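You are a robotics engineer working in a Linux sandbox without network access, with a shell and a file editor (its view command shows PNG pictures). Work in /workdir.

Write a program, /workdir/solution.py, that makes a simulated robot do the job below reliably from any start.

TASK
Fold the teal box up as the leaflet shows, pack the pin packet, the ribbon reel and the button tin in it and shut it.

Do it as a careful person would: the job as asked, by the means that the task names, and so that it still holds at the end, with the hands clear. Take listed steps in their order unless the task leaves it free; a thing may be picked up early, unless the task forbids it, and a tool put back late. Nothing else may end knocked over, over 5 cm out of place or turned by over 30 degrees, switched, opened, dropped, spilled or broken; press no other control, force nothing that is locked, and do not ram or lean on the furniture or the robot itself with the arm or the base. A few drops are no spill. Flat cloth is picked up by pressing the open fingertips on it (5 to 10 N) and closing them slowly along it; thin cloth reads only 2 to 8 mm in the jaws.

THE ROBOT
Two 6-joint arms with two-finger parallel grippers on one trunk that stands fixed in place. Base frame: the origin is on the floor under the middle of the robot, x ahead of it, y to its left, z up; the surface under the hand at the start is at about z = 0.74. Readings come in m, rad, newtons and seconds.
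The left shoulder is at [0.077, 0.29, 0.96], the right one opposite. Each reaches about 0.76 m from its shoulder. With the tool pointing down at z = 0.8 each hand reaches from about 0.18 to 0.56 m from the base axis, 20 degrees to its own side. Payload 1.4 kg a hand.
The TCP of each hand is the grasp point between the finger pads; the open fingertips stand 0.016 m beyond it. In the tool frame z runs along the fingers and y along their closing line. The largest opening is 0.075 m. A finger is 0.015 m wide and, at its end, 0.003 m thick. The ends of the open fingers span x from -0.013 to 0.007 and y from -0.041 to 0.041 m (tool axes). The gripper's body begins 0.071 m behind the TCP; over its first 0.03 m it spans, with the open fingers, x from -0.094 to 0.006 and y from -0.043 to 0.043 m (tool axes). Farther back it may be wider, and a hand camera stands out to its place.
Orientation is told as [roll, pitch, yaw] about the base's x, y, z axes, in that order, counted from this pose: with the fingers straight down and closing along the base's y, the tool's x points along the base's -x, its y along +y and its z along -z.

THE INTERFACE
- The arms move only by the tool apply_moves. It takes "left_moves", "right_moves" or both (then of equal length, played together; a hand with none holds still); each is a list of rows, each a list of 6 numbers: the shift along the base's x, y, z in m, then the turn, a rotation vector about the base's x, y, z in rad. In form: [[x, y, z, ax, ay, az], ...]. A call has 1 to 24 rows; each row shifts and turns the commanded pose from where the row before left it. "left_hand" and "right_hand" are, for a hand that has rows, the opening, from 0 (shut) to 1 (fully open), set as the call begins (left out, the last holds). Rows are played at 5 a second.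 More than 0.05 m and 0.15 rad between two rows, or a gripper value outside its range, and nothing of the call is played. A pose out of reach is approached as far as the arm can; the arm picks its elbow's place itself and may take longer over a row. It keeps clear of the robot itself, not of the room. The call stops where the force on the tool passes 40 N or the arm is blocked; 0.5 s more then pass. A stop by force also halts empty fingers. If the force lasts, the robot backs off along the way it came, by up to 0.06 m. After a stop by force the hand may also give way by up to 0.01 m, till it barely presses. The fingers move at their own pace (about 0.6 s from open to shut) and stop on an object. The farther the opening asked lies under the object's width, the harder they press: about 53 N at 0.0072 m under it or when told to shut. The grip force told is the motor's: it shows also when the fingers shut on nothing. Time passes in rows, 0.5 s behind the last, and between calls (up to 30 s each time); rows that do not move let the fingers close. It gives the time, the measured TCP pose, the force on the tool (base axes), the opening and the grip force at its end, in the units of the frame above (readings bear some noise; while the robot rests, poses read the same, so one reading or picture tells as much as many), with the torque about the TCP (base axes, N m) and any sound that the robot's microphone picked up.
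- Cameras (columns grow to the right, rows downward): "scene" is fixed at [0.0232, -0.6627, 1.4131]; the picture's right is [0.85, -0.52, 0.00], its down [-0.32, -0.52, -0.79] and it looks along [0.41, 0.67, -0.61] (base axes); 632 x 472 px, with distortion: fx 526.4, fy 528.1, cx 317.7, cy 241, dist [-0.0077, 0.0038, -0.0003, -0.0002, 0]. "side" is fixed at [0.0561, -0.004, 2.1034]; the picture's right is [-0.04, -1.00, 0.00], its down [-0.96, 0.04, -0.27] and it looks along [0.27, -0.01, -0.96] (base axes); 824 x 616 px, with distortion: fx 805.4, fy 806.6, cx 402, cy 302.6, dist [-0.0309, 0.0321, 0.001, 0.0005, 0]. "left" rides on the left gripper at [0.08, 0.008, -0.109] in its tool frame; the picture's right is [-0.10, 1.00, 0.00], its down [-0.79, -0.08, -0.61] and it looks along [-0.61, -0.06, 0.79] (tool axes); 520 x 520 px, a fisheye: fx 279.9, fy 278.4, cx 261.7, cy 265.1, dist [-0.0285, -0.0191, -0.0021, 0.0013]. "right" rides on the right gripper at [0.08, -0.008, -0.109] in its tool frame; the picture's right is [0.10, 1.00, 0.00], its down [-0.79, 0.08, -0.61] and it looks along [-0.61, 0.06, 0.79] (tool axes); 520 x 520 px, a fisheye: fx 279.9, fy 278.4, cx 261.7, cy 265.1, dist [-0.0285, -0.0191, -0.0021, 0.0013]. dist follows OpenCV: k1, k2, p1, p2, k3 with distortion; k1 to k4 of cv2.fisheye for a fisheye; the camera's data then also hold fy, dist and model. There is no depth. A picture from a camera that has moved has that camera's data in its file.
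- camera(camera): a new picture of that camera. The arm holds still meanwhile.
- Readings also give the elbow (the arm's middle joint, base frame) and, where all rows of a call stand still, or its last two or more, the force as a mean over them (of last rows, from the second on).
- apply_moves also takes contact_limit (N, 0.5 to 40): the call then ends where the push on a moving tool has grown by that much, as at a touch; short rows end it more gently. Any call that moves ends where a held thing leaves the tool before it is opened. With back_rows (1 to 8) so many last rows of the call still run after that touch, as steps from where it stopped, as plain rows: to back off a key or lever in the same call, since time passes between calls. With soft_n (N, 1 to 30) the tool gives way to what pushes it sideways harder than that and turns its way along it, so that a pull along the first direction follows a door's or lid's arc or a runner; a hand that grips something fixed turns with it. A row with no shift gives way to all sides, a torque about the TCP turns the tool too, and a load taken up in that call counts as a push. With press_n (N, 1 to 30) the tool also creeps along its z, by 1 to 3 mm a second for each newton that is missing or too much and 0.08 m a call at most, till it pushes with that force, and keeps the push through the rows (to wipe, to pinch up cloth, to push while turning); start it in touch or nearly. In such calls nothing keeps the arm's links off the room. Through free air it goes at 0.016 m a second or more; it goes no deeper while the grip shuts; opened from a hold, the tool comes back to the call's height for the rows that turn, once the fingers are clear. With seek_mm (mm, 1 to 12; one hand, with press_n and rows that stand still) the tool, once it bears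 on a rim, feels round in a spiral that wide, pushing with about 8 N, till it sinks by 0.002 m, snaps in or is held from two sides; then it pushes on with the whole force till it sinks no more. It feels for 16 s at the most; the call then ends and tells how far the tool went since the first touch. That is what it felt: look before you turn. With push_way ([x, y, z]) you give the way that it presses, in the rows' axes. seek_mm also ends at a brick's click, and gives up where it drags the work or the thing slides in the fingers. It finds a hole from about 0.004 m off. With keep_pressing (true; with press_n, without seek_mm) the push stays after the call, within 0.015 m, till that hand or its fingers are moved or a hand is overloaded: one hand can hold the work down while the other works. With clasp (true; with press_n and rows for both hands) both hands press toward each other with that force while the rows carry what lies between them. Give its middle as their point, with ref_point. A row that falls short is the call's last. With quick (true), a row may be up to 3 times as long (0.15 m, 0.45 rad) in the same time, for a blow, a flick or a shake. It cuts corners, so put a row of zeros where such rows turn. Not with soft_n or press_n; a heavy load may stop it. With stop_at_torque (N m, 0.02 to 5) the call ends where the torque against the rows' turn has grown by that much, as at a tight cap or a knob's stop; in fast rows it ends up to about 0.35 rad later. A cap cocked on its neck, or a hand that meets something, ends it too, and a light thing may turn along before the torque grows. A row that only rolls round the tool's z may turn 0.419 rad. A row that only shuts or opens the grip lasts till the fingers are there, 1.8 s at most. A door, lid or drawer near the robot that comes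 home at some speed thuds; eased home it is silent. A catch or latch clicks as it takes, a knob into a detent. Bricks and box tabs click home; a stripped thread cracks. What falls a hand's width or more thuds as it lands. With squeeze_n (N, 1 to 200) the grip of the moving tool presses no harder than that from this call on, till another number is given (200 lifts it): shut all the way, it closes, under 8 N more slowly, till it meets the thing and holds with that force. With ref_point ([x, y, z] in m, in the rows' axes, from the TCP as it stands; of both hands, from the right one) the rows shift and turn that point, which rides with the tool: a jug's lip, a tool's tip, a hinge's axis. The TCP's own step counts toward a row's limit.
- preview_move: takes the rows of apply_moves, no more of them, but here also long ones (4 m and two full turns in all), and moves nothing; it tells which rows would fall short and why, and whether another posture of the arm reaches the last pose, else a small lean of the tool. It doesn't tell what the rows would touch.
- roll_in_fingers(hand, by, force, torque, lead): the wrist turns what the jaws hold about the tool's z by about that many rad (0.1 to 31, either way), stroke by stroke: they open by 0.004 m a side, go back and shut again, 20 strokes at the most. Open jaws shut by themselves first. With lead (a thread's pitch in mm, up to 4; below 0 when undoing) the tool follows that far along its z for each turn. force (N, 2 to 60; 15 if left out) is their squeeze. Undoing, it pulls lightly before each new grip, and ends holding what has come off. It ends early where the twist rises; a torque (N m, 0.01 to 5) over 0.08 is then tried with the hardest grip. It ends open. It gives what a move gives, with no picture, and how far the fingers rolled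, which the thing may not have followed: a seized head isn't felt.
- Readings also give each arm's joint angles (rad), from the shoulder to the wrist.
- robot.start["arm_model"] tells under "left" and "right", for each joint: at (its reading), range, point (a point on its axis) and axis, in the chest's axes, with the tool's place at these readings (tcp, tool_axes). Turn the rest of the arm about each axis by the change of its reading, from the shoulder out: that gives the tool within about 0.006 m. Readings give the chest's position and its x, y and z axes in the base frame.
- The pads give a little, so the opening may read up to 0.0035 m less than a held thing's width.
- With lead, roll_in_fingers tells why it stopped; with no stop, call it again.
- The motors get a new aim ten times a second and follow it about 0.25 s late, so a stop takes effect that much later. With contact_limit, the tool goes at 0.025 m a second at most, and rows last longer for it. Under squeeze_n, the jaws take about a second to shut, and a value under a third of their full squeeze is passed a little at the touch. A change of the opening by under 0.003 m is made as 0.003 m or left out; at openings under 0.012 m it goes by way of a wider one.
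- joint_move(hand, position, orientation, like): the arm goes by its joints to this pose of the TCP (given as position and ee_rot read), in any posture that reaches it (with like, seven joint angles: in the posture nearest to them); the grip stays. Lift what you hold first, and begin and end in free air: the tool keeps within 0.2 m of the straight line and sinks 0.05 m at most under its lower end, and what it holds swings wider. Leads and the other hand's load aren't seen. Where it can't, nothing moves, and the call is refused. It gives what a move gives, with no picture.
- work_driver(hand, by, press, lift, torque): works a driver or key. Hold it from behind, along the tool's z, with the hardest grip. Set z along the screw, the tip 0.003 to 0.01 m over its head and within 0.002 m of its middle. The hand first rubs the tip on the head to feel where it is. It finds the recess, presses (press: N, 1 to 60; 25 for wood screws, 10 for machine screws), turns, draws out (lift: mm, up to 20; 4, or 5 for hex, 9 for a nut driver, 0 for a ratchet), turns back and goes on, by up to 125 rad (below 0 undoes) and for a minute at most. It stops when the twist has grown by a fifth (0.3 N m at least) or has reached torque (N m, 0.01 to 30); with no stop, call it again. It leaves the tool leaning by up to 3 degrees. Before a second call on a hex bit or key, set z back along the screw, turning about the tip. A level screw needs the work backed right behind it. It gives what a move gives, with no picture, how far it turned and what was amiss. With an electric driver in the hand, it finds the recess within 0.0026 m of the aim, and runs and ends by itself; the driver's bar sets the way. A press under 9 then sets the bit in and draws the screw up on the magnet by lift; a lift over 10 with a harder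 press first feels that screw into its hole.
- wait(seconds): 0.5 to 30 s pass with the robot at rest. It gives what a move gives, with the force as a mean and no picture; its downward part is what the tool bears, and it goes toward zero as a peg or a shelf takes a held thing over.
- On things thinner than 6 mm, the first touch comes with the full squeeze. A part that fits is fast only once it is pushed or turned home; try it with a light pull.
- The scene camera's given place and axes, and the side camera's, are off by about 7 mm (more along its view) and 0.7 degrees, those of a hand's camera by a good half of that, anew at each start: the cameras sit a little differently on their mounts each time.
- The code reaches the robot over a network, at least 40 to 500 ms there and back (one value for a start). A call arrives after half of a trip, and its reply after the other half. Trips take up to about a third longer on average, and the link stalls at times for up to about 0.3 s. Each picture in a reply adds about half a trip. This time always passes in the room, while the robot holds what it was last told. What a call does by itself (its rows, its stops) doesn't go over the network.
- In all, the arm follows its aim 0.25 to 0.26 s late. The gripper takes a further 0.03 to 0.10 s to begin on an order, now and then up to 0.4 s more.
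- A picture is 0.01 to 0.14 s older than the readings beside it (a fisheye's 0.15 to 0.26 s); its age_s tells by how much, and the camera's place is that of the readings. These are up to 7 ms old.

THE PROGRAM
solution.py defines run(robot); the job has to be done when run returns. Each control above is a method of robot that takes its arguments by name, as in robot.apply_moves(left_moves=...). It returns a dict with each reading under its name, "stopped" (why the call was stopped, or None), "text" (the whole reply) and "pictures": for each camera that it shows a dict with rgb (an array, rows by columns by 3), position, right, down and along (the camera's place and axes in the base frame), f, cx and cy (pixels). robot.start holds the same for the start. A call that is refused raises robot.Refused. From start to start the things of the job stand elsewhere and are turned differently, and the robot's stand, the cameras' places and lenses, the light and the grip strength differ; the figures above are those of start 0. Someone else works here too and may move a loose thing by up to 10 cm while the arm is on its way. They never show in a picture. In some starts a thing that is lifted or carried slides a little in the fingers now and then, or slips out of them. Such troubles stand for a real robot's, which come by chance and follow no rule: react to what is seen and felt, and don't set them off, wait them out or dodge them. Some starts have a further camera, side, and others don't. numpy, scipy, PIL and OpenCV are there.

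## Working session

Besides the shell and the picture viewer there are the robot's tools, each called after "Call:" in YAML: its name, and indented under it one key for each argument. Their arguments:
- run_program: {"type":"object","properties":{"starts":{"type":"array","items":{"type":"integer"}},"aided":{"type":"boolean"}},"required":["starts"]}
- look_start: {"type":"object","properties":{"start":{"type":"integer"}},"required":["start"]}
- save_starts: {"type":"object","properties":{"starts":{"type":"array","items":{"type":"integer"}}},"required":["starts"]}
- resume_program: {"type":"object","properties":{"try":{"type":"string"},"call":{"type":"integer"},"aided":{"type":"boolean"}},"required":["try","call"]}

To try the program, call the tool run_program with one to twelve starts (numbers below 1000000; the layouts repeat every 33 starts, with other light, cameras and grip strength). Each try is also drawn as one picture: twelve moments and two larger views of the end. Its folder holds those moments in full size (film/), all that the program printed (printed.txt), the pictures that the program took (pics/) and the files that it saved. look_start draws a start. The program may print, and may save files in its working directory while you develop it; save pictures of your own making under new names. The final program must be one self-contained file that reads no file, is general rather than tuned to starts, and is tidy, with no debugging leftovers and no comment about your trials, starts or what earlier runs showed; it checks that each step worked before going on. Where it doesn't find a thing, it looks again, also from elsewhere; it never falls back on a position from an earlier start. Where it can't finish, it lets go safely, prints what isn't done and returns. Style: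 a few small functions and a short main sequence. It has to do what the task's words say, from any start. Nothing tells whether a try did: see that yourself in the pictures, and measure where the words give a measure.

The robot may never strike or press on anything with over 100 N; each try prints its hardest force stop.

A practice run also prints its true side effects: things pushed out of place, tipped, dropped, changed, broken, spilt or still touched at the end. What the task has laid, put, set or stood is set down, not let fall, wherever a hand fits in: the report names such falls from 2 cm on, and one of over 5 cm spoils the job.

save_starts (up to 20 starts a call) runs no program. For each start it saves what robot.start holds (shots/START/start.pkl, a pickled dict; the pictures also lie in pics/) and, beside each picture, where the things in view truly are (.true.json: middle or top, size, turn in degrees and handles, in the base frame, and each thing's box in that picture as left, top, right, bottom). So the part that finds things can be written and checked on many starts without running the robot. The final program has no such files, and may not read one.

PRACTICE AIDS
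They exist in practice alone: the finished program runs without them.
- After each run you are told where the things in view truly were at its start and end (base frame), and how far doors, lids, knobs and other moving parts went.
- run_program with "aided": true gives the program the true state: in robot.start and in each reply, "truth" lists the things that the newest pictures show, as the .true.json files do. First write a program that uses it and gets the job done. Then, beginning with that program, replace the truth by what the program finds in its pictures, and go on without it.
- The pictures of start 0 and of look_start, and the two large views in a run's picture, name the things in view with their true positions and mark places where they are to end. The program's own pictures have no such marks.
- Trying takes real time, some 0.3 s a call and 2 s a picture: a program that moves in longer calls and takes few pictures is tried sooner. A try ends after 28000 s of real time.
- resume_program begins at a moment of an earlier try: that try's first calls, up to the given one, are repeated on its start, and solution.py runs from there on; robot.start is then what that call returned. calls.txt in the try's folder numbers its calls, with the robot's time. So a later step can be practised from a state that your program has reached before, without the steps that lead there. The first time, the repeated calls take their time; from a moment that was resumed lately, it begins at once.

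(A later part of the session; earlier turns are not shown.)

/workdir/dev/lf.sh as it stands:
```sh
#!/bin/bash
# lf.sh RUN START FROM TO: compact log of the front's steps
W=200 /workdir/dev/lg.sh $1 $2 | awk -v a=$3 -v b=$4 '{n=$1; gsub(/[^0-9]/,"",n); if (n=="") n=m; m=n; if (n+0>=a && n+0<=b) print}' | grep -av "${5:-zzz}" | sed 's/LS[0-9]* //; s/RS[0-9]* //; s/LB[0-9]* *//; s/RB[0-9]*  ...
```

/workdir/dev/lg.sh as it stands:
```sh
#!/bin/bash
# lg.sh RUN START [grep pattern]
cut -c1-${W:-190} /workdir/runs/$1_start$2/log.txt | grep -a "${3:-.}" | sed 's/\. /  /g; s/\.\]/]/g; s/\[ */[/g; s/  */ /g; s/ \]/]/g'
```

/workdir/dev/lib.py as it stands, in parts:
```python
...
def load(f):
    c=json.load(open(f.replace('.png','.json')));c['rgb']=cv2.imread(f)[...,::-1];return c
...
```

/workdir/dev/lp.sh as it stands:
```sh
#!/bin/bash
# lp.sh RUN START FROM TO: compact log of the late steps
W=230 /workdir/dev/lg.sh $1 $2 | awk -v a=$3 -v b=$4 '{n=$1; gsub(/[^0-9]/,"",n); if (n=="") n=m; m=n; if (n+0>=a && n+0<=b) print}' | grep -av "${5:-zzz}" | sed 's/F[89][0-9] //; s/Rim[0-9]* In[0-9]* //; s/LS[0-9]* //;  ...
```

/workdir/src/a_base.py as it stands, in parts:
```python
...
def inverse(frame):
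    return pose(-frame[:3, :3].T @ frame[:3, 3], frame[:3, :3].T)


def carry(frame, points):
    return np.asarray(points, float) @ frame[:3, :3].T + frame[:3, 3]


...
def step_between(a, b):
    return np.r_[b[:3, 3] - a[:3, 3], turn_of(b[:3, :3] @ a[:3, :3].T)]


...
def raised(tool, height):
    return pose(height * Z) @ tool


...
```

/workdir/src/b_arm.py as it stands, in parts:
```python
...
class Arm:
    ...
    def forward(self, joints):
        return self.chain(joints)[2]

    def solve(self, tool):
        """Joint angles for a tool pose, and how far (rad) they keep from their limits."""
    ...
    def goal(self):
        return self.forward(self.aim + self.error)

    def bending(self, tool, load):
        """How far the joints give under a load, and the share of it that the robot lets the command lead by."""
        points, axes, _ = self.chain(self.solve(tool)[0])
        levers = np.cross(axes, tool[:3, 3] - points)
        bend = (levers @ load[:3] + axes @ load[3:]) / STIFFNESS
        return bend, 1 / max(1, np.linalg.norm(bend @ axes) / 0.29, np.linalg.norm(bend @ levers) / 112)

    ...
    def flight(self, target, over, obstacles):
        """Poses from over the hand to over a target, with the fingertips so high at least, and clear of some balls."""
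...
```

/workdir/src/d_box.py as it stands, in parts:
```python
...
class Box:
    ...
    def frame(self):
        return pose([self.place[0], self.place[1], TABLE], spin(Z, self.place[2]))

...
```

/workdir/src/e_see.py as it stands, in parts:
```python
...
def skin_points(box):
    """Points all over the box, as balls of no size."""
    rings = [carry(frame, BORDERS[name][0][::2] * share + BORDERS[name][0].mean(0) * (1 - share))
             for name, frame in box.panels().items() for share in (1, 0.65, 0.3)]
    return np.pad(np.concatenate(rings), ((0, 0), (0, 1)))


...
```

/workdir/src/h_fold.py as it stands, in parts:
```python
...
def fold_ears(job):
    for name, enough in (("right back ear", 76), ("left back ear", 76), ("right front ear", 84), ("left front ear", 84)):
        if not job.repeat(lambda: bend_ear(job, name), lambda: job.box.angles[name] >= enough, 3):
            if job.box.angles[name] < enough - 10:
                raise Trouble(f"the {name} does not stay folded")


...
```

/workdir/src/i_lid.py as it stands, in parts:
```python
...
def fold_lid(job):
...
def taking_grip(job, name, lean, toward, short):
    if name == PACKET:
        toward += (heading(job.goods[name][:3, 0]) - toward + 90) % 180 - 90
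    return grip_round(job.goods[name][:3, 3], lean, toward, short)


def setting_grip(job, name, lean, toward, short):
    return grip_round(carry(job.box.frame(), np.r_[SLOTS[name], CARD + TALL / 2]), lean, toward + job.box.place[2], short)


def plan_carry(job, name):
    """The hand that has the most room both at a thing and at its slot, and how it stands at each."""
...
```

View /workdir/view/o.png

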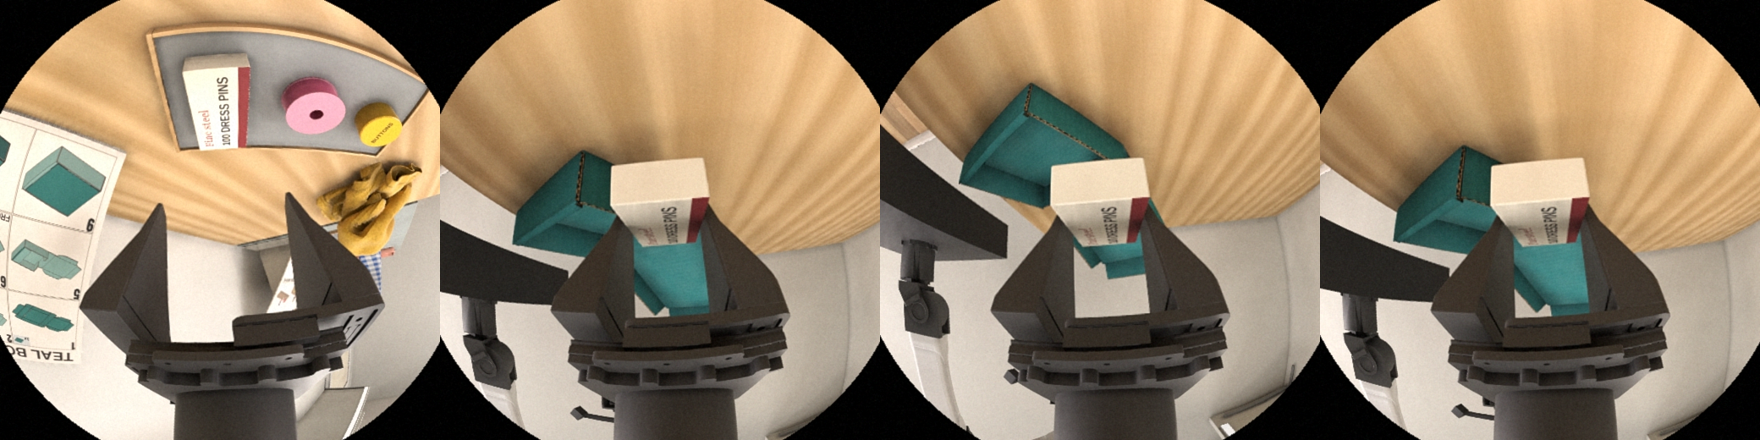

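```bash
cd /workdir/dev; cat > fl.py <<'E'
from lib import *
import pickle
class J(Job):
    def __init__(s,d): s.__dict__.update(d)
d,n=pickle.load(open('/workdir/runs/079_start30/fold_lid.pkl','rb'))
job=J(d);job.goods[PACKET]=pickle.load(open('/workdir/runs/079_start30/job482.pkl','rb'))[0]['goods'][PACKET]
hand,take,put=plan_carry(job,PACKET);print(hand,take,put)
arm=job.arms[hand];grip=taking_grip(job,PACKET,*take);droop=45*sin(abs(take[0]-put[0]))
arm.aim=arm.solve(raised(grip,54+droop))[0]-arm.error
rel=inverse(grip)@job.goods[PACKET]
C=np.array([(x,y,-10) for x in(-45,45) for y in(-21,21)])
for t in arm.flight(raised(setting_grip(job,PACKET,*put),57+droop),65,skin_points(job.box)):
    c=carry(inverse(job.box.frame())@t@rel,C);print(arm.solve(t)[0].round(2).tolist(),t[:3,3].round(),c[:,2].min().round(),c[np.argmax(c[:,1])].round())
E
python3 fl.py
```

```text
left (35, np.float64(249.63872303781278), 0) (35, -90, 0)
[-0.29, 1.08, 0.86, 0.98, -0.57, -1.17] [592. 197. 818.] 61.0 [-190. -329.   61.]
[-0.34, 1.07, 0.87, 0.96, -0.51, -1.05] [583. 164. 818.] 58.0 [-173. -298.   62.]
[-0.39, 1.06, 0.89, 0.93, -0.44, -0.93] [572. 133. 818.] 55.0 [-155. -269.   64.]
[-0.44, 1.05, 0.9, 0.9, -0.38, -0.8] [560. 102. 818.] 53.0 [-136. -242.   66.]
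[-0.48, 1.03, 0.92, 0.88, -0.31, -0.68] [547.  73. 818.] 51.0 [-117. -218.   67.]
[-0.53, 1.02, 0.94, 0.85, -0.24, -0.56] [533.  44. 818.] 50.0 [ -97. -196.   68.]
[-0.58, 1.01, 0.96, 0.82, -0.18, -0.44] [517.  17. 818.] 50.0 [-166. -167.   50.]
[-0.62, 1.0, 0.99, 0.78, -0.11, -0.32] [501. -10. 818.] 49.0 [-144. -132.   50.]
[-0.67, 0.99, 1.01, 0.75, -0.05, -0.19] [484. -35. 818.] 49.0 [-120. -100.   51.]
[-0.72, 0.98, 1.03, 0.72, 0.02, -0.07] [465. -60. 818.] 50.0 [-95. -69.  52.]
[-0.76, 0.97, 1.06, 0.68, 0.08, 0.05] [446. -85. 818.] 51.0 [-67. -40.  53.]
[-0.81, 0.96, 1.08, 0.65, 0.15, 0.17] [ 426. -108.  818.] 53.0 [-38. -13.  55.]
[-0.86, 0.96, 1.1, 0.61, 0.21, 0.3] [ 404. -131.  818.] 55.0 [-7. 11. 57.]
[-0.9, 0.95, 1.13, 0.57, 0.28, 0.42] [ 382. -154.  818.] 58.0 [24. 33. 59.]
[-0.95, 0.94, 1.16, 0.53, 0.35, 0.54] [ 357. -175.  818.] 61.0 [15. 53. 61.]
```

```bash
cd /workdir; for s in 2 4 7 12 15 19 25 30; do echo "== $s"; W=230 dev/lg.sh 079 $s | grep -a "stopped\|TROUBLE" | sed 's/; the commanded.*//; s/ TROUBLE a move was cut short: stopped in/  T:/; s/the //g' | cut -c1-90 | uniq -c | head -30; done
```

```text
== 2
      1 [280] stopped in row 2 (right hand): held thing left tool
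      1 [281] stopped in row 4 (left hand): arm was blocked (hand on something outside)
      1   T: row 4 (left hand): arm was blocked (hand on something outside)
      1  TROUBLE a move was cut short: out of reach
      1  TROUBLE box is not where hand can fill it
      1  TROUBLE pin packet has moved
== 4
      1 [258] stopped in row 7 (right hand): held thing left tool
== 7
      1  TROUBLE outer finger has missed edge
      1 [231] stopped in row 6 (right hand): held thing left tool
== 12
      1  TROUBLE outer finger has missed edge
      1 [276] stopped in row 4 (right hand): held thing left tool
      1  TROUBLE pin packet has moved
== 15
      1  TROUBLE outer finger has missed edge
      1 [249] stopped in row 6 (right hand): held thing left tool
      1 [250] stopped in row 4 (left hand): arm was blocked (hand on something outside)
      1   T: row 4 (left hand): arm was blocked (hand on something outside)
      1   T: row 10 (left hand): arm was blocked (hand on something outside)
      3  TROUBLE left hand has met something
      1  TROUBLE box could not be held down
      1   T: row 4 (left hand): arm was blocked (hand on something outside)
      1   T: row 10 (left hand): arm was blocked (hand on something outside)
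      1  TROUBLE left hand has met something
      1   T: row 9 (left hand): arm was blocked (hand on something outside)
      1   T: row 4 (left hand): arm was blocked (hand on something outside)
      1   T: row 10 (left hand): arm was blocked (hand on something outside)
      1  TROUBLE pin packet has moved
      2  TROUBLE ribbon reel has moved
      1  TROUBLE button tin has moved
      1  TROUBLE pin packet has moved
== 19
      1  TROUBLE right hand has no room for a step
      1  TROUBLE outer finger has missed edge
      1 [469] stopped in row 1 (left hand): force on tool passed its limit at 40 N (readings are f
      1   T: row 1 (left hand): force on tool passed its limit at 40 N (readings are from after st
      1  TROUBLE fingertips have not come down as they should
      1 [632] stopped in row 1 (right hand): held thing left tool
== 25
      1 [283] stopped in row 3 (right hand): held thing left tool
      1  TROUBLE a pose is out of right hand's reach
      1 [555] stopped in row 1 (left hand): force on tool passed its limit at 40 N (readings are f
      1   T: row 1 (left hand): force on tool passed its limit at 40 N (readings are from after st
      1  TROUBLE ribbon reel has moved
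== 30
      1  TROUBLE a move was cut short: out of reach
      1 [294] stopped in row 4 (right hand): held thing left tool
      2  TROUBLE a move was cut short: out of reach
      1 [560] stopped in row 5 (left hand): held thing left tool
      1   T: row 5 (left hand): held thing left tool
      1  TROUBLE a move was cut short: out of reach
      1  TROUBLE button tin has moved
      1  TROUBLE box is not where hand can fill it
      1   T: row 8 (left hand): held thing left tool
      2  TROUBLE box is not where hand can fill it
```

```bash
cd /workdir; C=150 dev/lf.sh 079 15 244 300 | cut -c1-150 | head -70
```

```text
 m244 close_in [-20 -128 2] [-4 1 -2] g74 f[1 -3 24] -410 Rim8 In34 
 m245 close_in [-19 -116 2] [-3 6 -2] g54 f[1 -3 20] -410 Rim13 In55 
 m246 erect_rim [-20 -108 3] [-4 -1 -2] g40 f[1 -6 24] -410 Rim26 In68 
 m247 erect_rim [-20 -109 4] [-4 -2 -2] g26 f[1 -3 24] -410 Rim81 In44 
 m248 erect_rim [-19 -106 5] [-3 -4 -3] g24 f[-0 -6 25] -410 Rim89 In42 
[249] stopped in row 6 (right hand): the held thing left the tool; the commanded pose is now the measured one
[250] stops so far: 1
[250] stopped in row 4 (left hand): the arm was blocked (hand on something outside); the commanded pose is now the measured one
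 m250 take_stop l tip[8 271 7] [0 0 0] g75 f[-2 2 5] -410 Rim80 In43 
 m250 erect_rim [-21 -111 12] [0 0 0] g19 f[0 -1 -0] -410 Rim80 In43 
 TROUBLE a move was cut short: stopped in row 4 (left hand): the arm was blocked (hand on something outside); the commanded pose i
 m251 let_go [-19 -127 27] [2 -16 15] g74 f[-0 -4 7] -410 Rim54 In36 
 m252 let_go [-19 -96 32] [2 2 -1] g75 f[1 0 -1] -409 Rim54 In36 
 m253 let_go [-17 -93 78] [4 4 0] g75 f[-0 0 1] -409 Rim54 In36 
L254 t528 r s0.89 [358 -406 -33] d[2.3 3.1 0] F4 Rim40 In47 | In47/36 F4/0 Rim40/54
 m255 let_go [-15 -90 77] [-1 2 -0] g75 f[2 1 -1] -409 Rim54 In36 
 m256 let_go [-12 -75 96] [3 4 -2] g75 f[1 -0 -1] -409 Rim54 In36 
 m257 let_go [-10 -74 140] [5 5 -2] g75 f[-1 0 -1] -409 Rim54 In36 
L268 t547 l s0.89 [358 -407 -33] d[2.3 2.1 0.1] F4 Rim40 In47 | In47/36 F4/0
 m269 step l tip[11 277 6] [0 0 0] g75 f[-1 1 4] -409 In36 
 TROUBLE a move was cut short: stopped in row 10 (left hand): the arm was blocked (hand on something outside); the commanded pose 
 m270 let_go l tip[11 277 6] [0 -0 1] g75 f[-1 1 2] -410 In36 
 m271 let_go l tip[-12 286 8] [-8 -1 -16] g75 f[2 -1 -0] -408 In36 
 m272 let_go l tip[-4 287 57] [0 0 -12] g75 f[0 0 -1] -408 In36 
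L273 t554 l s0.88 [358 -406 -32] d[2.7 2.1 -0.1] F4 Rim40 In47 | In47/36 F4/0
 m274 step l tip[6 275 -2] [-8 2 -9] g75 f[-4 1 13] -409 In36 
 TROUBLE the left hand has met something
 m275 let_go l tip[8 276 2] [2 0 4] g75 f[-4 1 4] -409 In36 
 m276 let_go l tip[-13 284 4] [-5 -2 -13] g75 f[4 -1 -1] -407 In36 
 m277 let_go l tip[-11 284 49] [-3 -1 -12] g75 f[-1 -0 0] -407 In36 
L278 t560 l s0.88 [357 -405 -31] d[2.2 2.3 -0.2] F4 Rim40 In47 | In47/36
 m279 step l tip[2 273 -3] [-11 -1 -10] g75 f[-5 3 14] -407 In36 
 TROUBLE the left hand has met something
 m280 let_go l tip[4 272 0] [1 -1 3] g75 f[-2 4 8] -407 In36 
 m281 let_go l tip[-11 280 3] [0 -3 -12] g75 f[4 -2 -1] -405 In36 
 m282 let_go l tip[-13 281 50] [-2 -2 -11] g75 f[-0 -1 -0] -405 In36 
L283 t567 l s0.87 [357 -402 -30] d[2.5 2.5 0.1] F4 Rim40 In47 | In47/36
 m284 step l tip[4 273 -6] [-9 -0 -14] g75 f[-2 1 12] -405 In36 
 TROUBLE the left hand has met something
 m285 let_go l tip[5 270 -2] [2 -3 4] g75 f[-4 1 2] -405 In36 
 m286 let_go l tip[-12 281 -0] [-5 -5 -12] g75 f[3 -2 -0] -403 In36 
 m287 let_go l tip[-10 283 46] [-3 -3 -11] g75 f[-0 -0 -1] -403 In36 
L288 t573 l s0.90 [356 -400 -29] d[2.9 3.4 0.2] F4 Rim40 In48 | In48/36
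 TROUBLE the box could not be held down
 m289 let_go [-84 -72 205] [-0 -0 -0] g75 f[1 -0 0] -403 In36 
 m290 let_go [-80 -71 230] [4 0 0] g75 f[1 1 -0] -403 In36 
 m291 let_go [-75 -70 272] [9 1 -3] g75 f[-1 -1 -0] -403 In36 
L292 t577 r s0.75 [356 -399 -29] d[2.5 4.3 -0] F4 Rim41 In48 | In48/36
 m293 let_go l tip[-10 278 45] [-4 -3 -5] g75 f[0 0 1] -403 In36 
 m294 let_go l tip[-22 298 50] [-6 3 -18] g75 f[3 0 0] -403 In36 
 m295 let_go l tip[-16 297 105] [0 2 -8] g75 f[-0 0 0] -403 In36 
```

```bash
cd /workdir; sed -n 260,500p src/h_fold.py
```

```text
    return way[-1][0]


def lift_edge(job, clamp, peak, hold):
    """Roll the hand so that the panel rises, and tell the angle that it reaches and the hand's roll."""
    arm = job.arms["right"]
    if clamp.angle < 25 or arm.gap > 58:
        way = lifting_way(clamp.width, arm.gap - clamp.edge, clamp.angle, peak)
        rows = [(roll, gap, 6 * cos(now) * min(1, (now - clamp.angle) / 25)) for now, roll, gap in way]
        reached, roll = way[-1][0], roll_up(job, clamp, rows, way[-1][2] - 3)
    else:
        roll = ROLL if peak > 90 else 5
        reached = 90 + roll_up(job, clamp, np.linspace((0, arm.gap, 0), (roll, arm.gap, -3), 8), clamp.inside * cos(roll) - 1)
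    if peak > 90 + ROLL and clamp.angle > 25 and clamp.inside > 41 and arm.gap < clamp.inside + 8:
        press_over(job, clamp, peak, hold)
        reached = peak
    rest = max(clamp.angle, 0.66 * reached - 12)
    return {"inner": 1.1 * rest} if clamp.name == "rim" else {clamp.name: rest}, roll


def erect_rim(job, clamp):
    """Press the outer finger flat on the inner wall and lift it by its root, so that the crease below it gives."""
    arm, shut = job.arms["right"], clamp.inside + 8
    roll_up(job, clamp, np.linspace((0, arm.gap, 0), (0, shut, 2), 5), shut - 5)
    clamp.follow(arm)
    roll_up(job, clamp, np.linspace((2, arm.gap, 6), (7, arm.gap, 14), 4), shut - 12, 30)
    roll_up(job, clamp, np.linspace((7, arm.gap, 14), (14, shut - 6, 14), 5), shut - 12, 30)
    roll_up(job, clamp, np.linspace((14, arm.gap, 12), (ROLL, shut - 12, 0), 7), shut - 16, 20)
    job.wait(4)
    return {"rim": 42, "inner": 38}, ROLL


def crease_rim(job, clamp):
    return lift_edge(job, clamp, 170, 0) if clamp.angle < 25 else erect_rim(job, clamp)


def lift_front(job, clamp):
    """Bring the front wall up by the curl at its top."""
    arm, front = job.arms["right"], job.box.angles["front"]
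    roll = np.interp(front, [0, 30], [ROLL, 18])
    floor = (clamp.inside + 10) * cos(roll) + 47 * sin(roll)
    roll_up(job, clamp, np.linspace((0, arm.gap, 0), (roll, floor, 2), 8), floor - 2)
    job.wait(2)
    return {"front": front + 12}, roll


def press_over(job, clamp, peak, hold):
    """With the outer fingertip, press a panel that is past upright further over, and keep it there a while."""
    lever = clamp.inside * sin(ROLL) + 1
    tips = [np.array([clamp.inside + lever * cos(now) + 1.35 * sin(now), lever * sin(now) - 1.35 * cos(now) - 1.35])
            for now in np.linspace(90 + ROLL, peak, 4)]
    job.move("right", *[clamp.at(np.linalg.norm(tip), heading(tip), down=26, outer=outer, inward=7)
                        for tip, outer in zip(tips, (3, 7, 9, 9))],
             gap=np.linalg.norm(tips[-1]), squeeze_n=14, speed=8, rest=2)
    job.wait(hold)
    clamp.follow(job.arms["right"])
    job.move("right", clamp.at(job.arms["right"].gap, ROLL, down=14), speed=25)


def stroke(job, name, bend, *how):
    """Stand astride a crease, bend its panel on as far as one grip takes it, and let go."""
    steady(job)
    arm = job.arms["right"]
    option = job.choose("right", clamp_options(name), lambda *option: Clamp(job.box, name, *option).route())
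    job.hover("right", Clamp(job.box, name, *option).route()[0][0], gap=OPEN)
    clamp = Clamp(job.box, name, *option)
    job.unsure = ROLLED if name in ROLLED else [name]
    aside = pose(max(0, clamp.inside + clamp.edge - 59) * clamp.line[:3, 1])
    job.move("right", aside @ clamp.at(OPEN, -2, 55)[0], aside @ clamp.at(OPEN, -2, 12)[0], clamp.at(OPEN, -2, 12),
             speed=20, gap=OPEN, rest=1, free=True)
    job.settle("right", 3.5)
    job.move("right", clamp.at(OPEN, -2, -1), speed=7)
    close_in(job, clamp)
    expected, roll = bend(job, clamp, *how)
    job.box = job.box.bent(expected)
    clamp.follow(arm)
    job.move("right", clamp.at(0.7 * arm.gap + 0.3 * OPEN, 0.9 * roll, down=12), clamp.at(OPEN, 0.6 * roll, down=10),
             clamp.at(OPEN, 5, down=6), clamp.at(OPEN, 5), gap=OPEN, squeeze_n=200, speed=25)
    job.move("right", clamp.at(OPEN, -2, 60), speed=20, rest=1, free=True)


def crease_up(job, name, enough, peak=154, hold=12):
    """Crease a panel, stroke by stroke, till it stands by itself at enough degrees."""
    job.repeat(lambda: stroke(job, name, lift_edge, peak, hold), lambda: job.box.angles[name] >= enough, 7)
    if job.box.angles[name] < enough - 10:
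        raise Trouble(f"the {name} does not stay folded")


def fold_sides(job):
    """Raise one side where the blank lies, take the blank by it to the right hand, and raise the other."""
    def ease(name):
        routes = [Clamp(job.box, name, *option).route() for option in clamp_options(name)]
        lift = max(10 * min(job.room("right", route), 0.05) + job.arms["right"].bending(*route[-1])[1] for route in routes)
        return lift + min(0.6, 3 * dragging_grip(job, job.box.bent({name: 60}), clear_of_tray(job, FOLDING[0]))[1])

    first, second = sorted(SIDES, key=ease, reverse=True)
    crease_up(job, first, 50)
    job.station = FOLDING
    crease_up(job, second, 81)
    crease_up(job, first, 81)


# ---------------------------------------------------------------- ears and front wall

def ear_grip(box, name, angle, flip, lean, twist=0.0):
    """The hand that pinches an ear from above, leaning toward its root, and twists it inward with twist (N mm)."""
    ear = box.bent({PANELS[name][0]: 89, name: angle}).panels()[name]
    down = -np.sign(ear[2, 0]) * X
    tool = ear @ hand_at(3 * down + 42 * Y, cos(lean) * down + sin(lean) * Y, Z * flip)
    return pushing(tool, np.zeros(3), torque=twist * ear[:3, 0])


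def bend_ear(job, name):
    def arc(first, last, grip, twist=0.0):
        return [ear_grip(job.box, name, angle, *grip, twist) for angle in np.linspace(first, last, 9)]

    steady(job)
    start = max(job.box.angles[name], 14)
    top, *grip = job.choose("right", [(top, flip, lean) for top in (155, 150, 145, 135) for lean in (0, -12, 12)
                                      for flip in (1, -1)], lambda top, *grip: arc(start, top, grip))
    job.hover("right", raised(ear_grip(job.box, name, start, *grip)[0], 55), gap=OPEN)
    tool, job.unsure = ear_grip(job.box, name, start, *grip)[0], [name]
    job.move("right", raised(tool, 40), tool, speed=12)
    if not 1 < job.grip("right", 0) < 5:
        raise Trouble("the ear is not between the fingers")
    job.move("right", *arc(start, top, grip, 230), speed=25, rest=1)
    job.wait(12 if "front" in name else 5)
    job.move("right", *arc(top, 0.59 * top, grip, 20), speed=25)
    job.box = job.box.bent({name: 0.58 * top})
    job.grip("right", 25)
    job.move("right", raised(job.arms["right"].goal(), 35))
    job.move("right", raised(job.arms["right"].goal(), 22), gap=OPEN, rest=1, free=True)


def fold_ears(job):
    for name, enough in (("right back ear", 76), ("left back ear", 76), ("right front ear", 84), ("left front ear", 84)):
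        if not job.repeat(lambda: bend_ear(job, name), lambda: job.box.angles[name] >= enough, 3):
            if job.box.angles[name] < enough - 10:
                raise Trouble(f"the {name} does not stay folded")


def astride(box, flip, tip, lean, gap, inward=0.0, down=0.0):
    """A hand astride the front wall, with its outer fingertip at (y, z) of the box and leaning out to the front."""
    rotation, frame, outer = spin(X, lean), box.frame(), TIP - flip * gap / 2 * Y
    tool = frame @ hand_at(np.r_[0.0, tip], rotation @ -Z, rotation @ Y * flip, outer)
    return pushing(tool, inward * frame[:3, 1] - down * Z), gap


def curl_of(box):
    return box.angles["rim"] + box.angles["inner"]


def rolling_way(box, flip):
    """The outer finger pushes the front wall upright; the inner one goes round the inner wall and folds it down."""
    def point(name, local, **angles):
        return carry(Box(np.zeros(3), box.angles).bent(angles).panels()[name], local)[1:] - (0, TABLE)

    def push(front, force, off=0.0):
        y, z = min(point("inner", (0, 0, -2), front=front), point("front", (0, 43, -CARD / 2), front=front), key=lambda p: p[0])
        return astride(box, flip, (y - off, np.clip(z - 11, 12, 36)), 0, OPEN, force, min(force, 2.5))

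    def fold(curl, height, inward, down):
        rim = np.interp(curl, [first, 180], [box.angles["rim"], 80])
        tip = np.array([-75.5, height])
        span = point("inner", (0, 28, -CARD / 2), front=92, rim=rim, inner=curl - rim) - tip
        return astride(box, flip, tip, heading(span), np.linalg.norm(span), inward, down)

    front, first = box.angles["front"], min(curl_of(box), 140)
    way = [push(front, 0, off=8)]
    way += [push(front + share * (92 - front), 1.5 + 1.5 * share) for share in (0.3, 0.6, 0.85, 1)]
    way += [astride(box, flip, (-75.5, 36), lean, gap, 4, 2.5) for lean, gap in ((45, OPEN), (48, 62), (46, 50))]
    return way + [fold(*row) for row in [(first, 36, 2.5, 2.5), (100, 36, 1.5, 4), (115, 32, 1.5, 5.5), (130, 27, 2, 6), (150, 23, 2.5, 6)]
                  if row[0] >= first]


def roll_front(job):
    """Roll the front wall over the ears, pinch both walls, and wipe the inner one down till its tabs click home."""
    def at(height, gap, inward=0.0, down=0.0, inner=-68.5):
        return astride(job.box, flip, (inner - gap, height), 0, gap, inward, down)[0]

    steady(job)
    flip, = job.choose("right", [(1,), (-1,)], lambda flip: [stop for stop, _ in rolling_way(job.box, flip)])
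    job.hover("right", raised(rolling_way(job.box, flip)[0][0][0], 70), gap=OPEN, over=85)
    ((start, _), _), *way = rolling_way(job.box, flip)
    job.unsure, clicks = ROLLED, job.clicks
    job.move("right", raised(start, 65), raised(start, 30), squeeze_n=25, rest=1, free=True)
    job.settle("right")
    job.move("right", start, speed=10)
    job.box = job.box.bent({"front": 50, "rim": 38, "inner": 55})
    job.insist("right", way)
    job.move("right", at(19, 10, 3, 5), gap=0, squeeze_n=50, speed=4, rest=3)
    if job.clicks == clicks and job.arms["right"].gap < 15:
        job.move("right", at(19, 10, -10, 5), speed=12)
        job.move("right", at(19, 19, -11, 5), gap=19, rest=1)
        if job.clicks == clicks:
            job.move("right", at(17, 19, -11, 14), speed=8, rest=1)
    if job.arms["right"].gap < 22:
        job.box = job.box.bent(LOCKED)
    job.move("right", at(20, 30, inner=-58), gap=30, squeeze_n=200, speed=25)
    job.move("right", at(22, OPEN, inner=-28), gap=OPEN)
    job.move("right", at(95, OPEN, inner=-28), rest=1, free=True)


def press_home(job, force):
    """Press on the top of the rolled wall, over its tabs."""
    def tool(flip):
        return job.box.frame() @ hand_at(np.array([0, -71, 47.0]), -Z, X * flip)

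    steady(job)
    flip, = job.choose("right", [(1,), (-1,)], lambda flip: [tool(flip), raised(tool(flip), 45)])
    job.hover("right", raised(tool(flip), 45), gap=OPEN)
    job.move("right", raised(tool(flip), 10), rest=1, free=True)
    job.settle("right")
    job.move("right", tool(flip), pushing(tool(flip), -force * Z), speed=9, rest=3)
    job.move("right", tool(flip), raised(tool(flip), 45), rest=1)


def fold_front(job):
    """Crease the inner wall, the wall's top and the front wall till a finger can push it, and roll it in."""
    def step():
        if job.box.angles["front"] < 8 and curl_of(job.box) < 68:
            stroke(job, "rim", crease_rim)
        elif job.box.angles["front"] < 31:
            stroke(job, "front", lift_front)
        else:
            roll_front(job)

    if not job.repeat(step, lambda: job.box.angles["front"] > 80, 14):
        raise Trouble("the front wall does not stay rolled in")
    for force in (18, 26, 30):
        job.repeat(lambda: press_home(job, force), lambda: job.clicks, 1)
    if job.box.angles["front"] < 80:
        raise Trouble("the front wall's tabs do not catch")
```

```bash
cd /workdir/dev; cat > bl.py <<'E'
from lib import *
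import pickle
np.set_printoptions(precision=3,suppress=True)
for s in (2,4,7,12,15,19,25,30):
    d,n=pickle.load(open(f'/workdir/runs/079_start{s}/fold_ears.pkl','rb'))
    a=d['arms']['left'];st=step_between(a.forward(a.joints),a.command)
    b,sh=a.bending(a.goal(),a.load)
    print(s,'%.0f %.3f'%(np.linalg.norm(st[:3]),np.linalg.norm(st[3:])),'share %.2f'%sh,[round(float(x),3) for x in a.sent-a.joints],[round(float(x),2) for x in a.joints],np.linalg.norm(a.force).round())
E
python3 bl.py; grep -a "blocked" ../runs/0[0-7]*/log.txt | grep -av TROUBLE | cut -c9-130 | head -30
```

```text
2 112 0.296 share 0.99 [-0.009, 0.103, 0.047, 0.148, -0.019, 0.015] [-0.73, 0.92, 1.58, -0.18, 0.21, 0.12] 15.0
4 97 0.275 share 1.00 [0.001, 0.091, 0.052, 0.115, -0.106, 0.007] [-0.59, 1.09, 1.22, 0.38, 0.74, 0.87] 14.0
7 88 0.226 share 1.00 [0.0, 0.09, 0.044, 0.074, -0.085, -0.002] [-0.63, 1.12, 1.11, 0.41, 0.63, 0.9] 14.0
12 87 0.227 share 1.00 [0.003, 0.094, 0.036, 0.079, -0.088, 0.0] [-0.62, 1.12, 1.1, 0.41, 0.61, 0.73] 14.0
15 112 0.259 share 0.95 [-0.002, 0.087, 0.084, 0.089, -0.042, 0.02] [-0.77, 1.35, 0.69, 0.36, 0.27, 0.28] 15.0
19 101 0.268 share 1.00 [0.004, 0.103, 0.067, 0.067, -0.097, -0.02] [-0.61, 1.05, 1.26, 0.35, 0.7, 0.77] 17.0
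25 100 0.258 share 1.00 [-0.005, 0.101, 0.058, 0.078, -0.112, 0.006] [-0.62, 1.08, 1.2, 0.36, 0.67, 0.84] 16.0
30 100 0.255 share 1.00 [-0.001, 0.107, 0.043, 0.091, -0.086, 0.002] [-0.63, 1.1, 1.15, 0.36, 0.63, 0.83] 14.0
073_start12/log.txt:[91] stopped in row 1 (right hand): the arm was blocked (hand on something outside); the commanded pos
079_start15/log.txt:[250] stopped in row 4 (left hand): the arm was blocked (hand on something outside); the commanded pos
079_start2/log.txt:[281] stopped in row 4 (left hand): the arm was blocked (hand on something outside); the commanded pose
```

```bash
cd /workdir; dev/lp.sh 079 19 455 474 | cut -c1-150; sed -n '466,470p' runs/079_start19/calls.txt; dev/lp.sh 079 25 540 562 | cut -c1-150;  sed -n '550,556p' runs/079_start25/calls.txt; grep -a "passed its limit" runs/079_start{19,25}/log.txt | cut -c1-400
```

```text
 m456 press_over r [44 201 8] [2 -0 -1] g22 f[3 -1 14] [397 -180 -180] RW147
 m457 stroke r [74 202 8] [1 0 2] g75 f[-0 1 1] [397 -180 -180] 
 m458 stroke r [72 202 62] [0 0 1] g75 f[-2 -0 -1] [397 -180 -180] 
L459 t860 r s0.90 [398 -175 -179] d[1 5.3 0.9] | In98/92 Rim80/87 /90
L464 t868 r s0.86 [399 -175 -179] d[2.4 4.6 1] LW100 | In98/92 Rim80/87 /90
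 m465 stroke r [0 267 14] [0 -1 0] g75 f[-2 1 -0] [397 -180 -180] 
 m466 stroke r [1 265 1] [1 -3 1] g75 f[1 0 1] [397 -180 -180] 
 m467 level r [1 265 -0] [1 -3 -1] g75 f[-0 -0 9] [397 -180 -180] 
 m468 catch_edge r [1 265 0] [1 -3 -1] g75 f[-1 0 21] [397 -180 -180] 
[469] stops so far: 1, the hardest at 40 N
[469] stopped in row 1 (left hand): the force on the tool passed its limit at 40 N (the readings are from after the stop); the commande
 m470 take_stop l [-0 -10 3] [1 -3 -4] g75 f[-1 0 11] [397 -181 -180] Fl4 
 m470 catch_edge r [1 271 4] [-0 7 2] g50 f[-1 3 2] [397 -181 -180] Fl4 
 TROUBLE a move was cut short: stopped in row 1 (left hand): the force on the tool passed its limit at 40 N (the readings are from afte
 m471 let_go r [-0 280 5] [-1 9 1] g75 f[1 -0 0] [397 -181 -180] 
 m472 let_go r [5 277 24] [4 6 -5] g75 f[0 0 0] [397 -181 -180] 
 m473 let_go r [1 279 74] [1 8 -0] g75 f[0 0 0] [397 -181 -180] 
L474 t880 r s0.88 [400 -177 -179] d[2.7 4.4 0.7] Fl5 | In98/92 Rim80/87 /90 Fl5/1
466 871.8 s apply_moves
467 873.5 s apply_moves
468 874.3 s apply_moves
469 875.2 s apply_moves
470 876.6 s apply_moves
 m543 pick_up l [-293 -260 10] [1 -3 -1] g71 f[-0 0 1] [400 -162 -180] B27 Lid-2 Fl58 L
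 m544 pick_up l [-292 -261 7] [2 -4 -4] g48 f[2 -0 2] [400 -162 -180] B27 Lid-2 Fl58 L
 m545 put_in l [-294 -261 67] [-1 -3 -3] g48 f[-0 -1 -1] [400 -162 -180] B27 Lid-2 Fl58 L
L550 t1211 l s0.85 [399 -164 -180] d[-1.3 -1.7 -0.1] B26 Fl54 
 m554 set_down l [-34 -14 24] [-4 12 19] g48 f[1 -2 11] [400 -162 -180] B27 
[555] stops so far: 1, the hardest at 40 N
[555] stopped in row 1 (left hand): the force on the tool passed its limit at 40 N (the readings are from after the stop); the commande
 m555 set_down l [-29 -22 7] [0 0 0] g56 f[2 -3 4] [400 -162 -180] B27 
 TROUBLE a move was cut short: stopped in row 1 (left hand): the force on the tool passed its limit at 40 N (the readings are from afte
 m556 let_go l [-29 -21 7] [0 0 1] g75 f[1 -0 0] [406 -161 179] B27 
 m557 let_go l [-24 -38 15] [5 -2 -12] g75 f[-2 3 -1] [405 -161 179] B27 
 m558 let_go l [-30 -35 67] [-1 2 -5] g75 f[1 1 -1] [405 -161 179] B27 
 TROUBLE the ribbon reel has moved
mark pack: call 569 t1245
550 1211.6 s camera
551 1214.3 s apply_moves
552 1215.6 s apply_moves
553 1216.9 s apply_moves
554 1220.1 s apply_moves
555 1221.3 s apply_moves
556 1223.0 s apply_moves
runs/079_start19/log.txt:[469] stopped in row 1 (left hand): the force on the tool passed its limit at 40 N (the readings are from after the stop); the commanded pose is now the measured one
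runs/079_start19/log.txt:  TROUBLE a move was cut short: stopped in row 1 (left hand): the force on the tool passed its limit at 40 N (the readings are from after the stop); the commanded pose is now the measured one
runs/079_start25/log.txt:[555] stopped in row 1 (left hand): the force on the tool passed its limit at 40 N (the readings are from after the stop); the commanded pose is now the measured one
runs/079_start25/log.txt:  TROUBLE a move was cut short: stopped in row 1 (left hand): the force on the tool passed its limit at 40 N (the readings are from after the stop); the commanded pose is now the measured one
```

```bash
cd /workdir; cp -r src old/src_079; sed -n 1,30p src/a_base.py; cat src/f_goods.py | head -30; grep -n "goods" src/*.py | grep -v "^src/i_lid" | cut -c1-170; cat dev/ed.py
```

```text
from itertools import product, takewhile

import cv2
import numpy as np
from scipy.linalg import block_diag
from scipy.ndimage import map_coordinates
from scipy.optimize import least_squares
from scipy.spatial.transform import Rotation

# Lengths are in mm, hinge angles in degrees, joint angles in rad, poses are 4 x 4 matrices.
HANDS = ("left", "right")
TABLE, TABLE_FAR = 740.0, 780.0
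X, Y, Z = np.eye(3)
DOWN = np.diag([-1.0, 1.0, -1.0])


class Trouble(Exception):
    """A step that could not be done."""


# ---------------------------------------------------------------- geometry

def turn(vector):
    return cv2.Rodrigues(np.asarray(vector, float))[0]


def turn_of(rotation):
    return Rotation.from_matrix(rotation).as_rotvec()




# ---------------------------------------------------------------- seeing the goods

PACKET, REEL, TIN = "pin packet", "ribbon reel", "button tin"
SIZES = {PACKET: (90, 42), REEL: (50, 50), TIN: (49, 49)}
TALL, TRAY = 20.0, 6.0


def colour_mark(name, colours):
    """How much each pixel looks like the packet's red stripe, the reel's pink or the tin's yellow."""
    red, green, blue = np.moveaxis(colours / (colours.sum(-1, keepdims=True) + 30), -1, 0)
    if name == PACKET:
        return np.clip((np.minimum(red - green, red + blue - 2 * green) - 0.06) / 0.1, 0, 1)
    if name == REEL:
        return np.maximum(np.clip((np.minimum(red, blue) - green - 0.005) / 0.03, 0, 1), 0.6 * (colours.min(-1) > 228))
    return np.clip((np.minimum(2 * green - red - blue, red - blue) - 0.03) / 0.07, 0, 1)


def edge_ways(image):
    """The direction of the edge at each pixel as cosine and sine of twice its angle, faded where it is weak."""
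    du, dv = (cv2.Sobel(image, cv2.CV_32F, *order).reshape(*image.shape[:2], -1) / 8 for order in ((0, 1), (1, 0)))
    uu, vv, uv = (du * du).sum(-1), (dv * dv).sum(-1), (du * dv).sum(-1)
    return np.stack([uu - vv, 2 * uv], -1) / (uu + vv + 0.03 ** 2)[..., None]


def top_template(name, yaw, cell):
    """The outline of a thing's top, and where its colour mark lies."""
    x, y, _ = np.moveaxis(table_points((0, 0), 54, cell, 0.0) @ spin(Z, yaw), -1, 0)
    length, width = SIZES[name]
src/f_goods.py:3:# ---------------------------------------------------------------- seeing the goods
src/g_job.py:23:    """The rig with what it has seen: the box, the goods and the errors of its own readings."""
src/g_job.py:27:        self.box, self.unsure, self.goods, self.tray = Box((420, -150, -90)), (), {}, None
src/h_fold.py:11:    """Find the box and the goods, and learn the arms' errors on the way."""
src/h_fold.py:17:    find_goods(job)
src/h_fold.py:21:def find_goods(job):
src/h_fold.py:29:                scores[name], job.goods[name] = score, place
src/h_fold.py:30:        if index and len(job.goods) == len(SIZES):
src/h_fold.py:31:            job.tray = np.array([place[:2, 3] for place in job.goods.values()])
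src/h_fold.py:33:    raise Trouble("not all the goods are to be seen")
src/h_fold.py:112:    goods = np.array([np.r_[thing[:3, 3] - 25 * Z, 45] for thing in job.goods.values()])
src/h_fold.py:121:        option = job.choose("left", [option for option in options if arm.room([tool(*option)], goods) > 0] or options,
src/j_main.py:5:STEPS = {"finding the box and the goods": survey, "folding the side walls": fold_sides, "folding the ears": fold_ears,
def sub(p,a,b):
    p='/workdir/'+p;s=open(p).read();assert s.count(a)==1,(p,a,s.count(a));open(p,'w').write(s.replace(a,b))
def span(p,a,b,new):
    p='/workdir/'+p;s=open(p).read();i=s.index(a);j=s.index(b,i) if b else len(s);open(p,'w').write(s[:i]+new+s[j:])
A,B,C,D,E,F,G,H,I=['src/'+n for n in 'a_base.py b_arm.py c_cam.py d_box.py e_see.py f_goods.py g_job.py h_fold.py i_lid.py'.split()]
```

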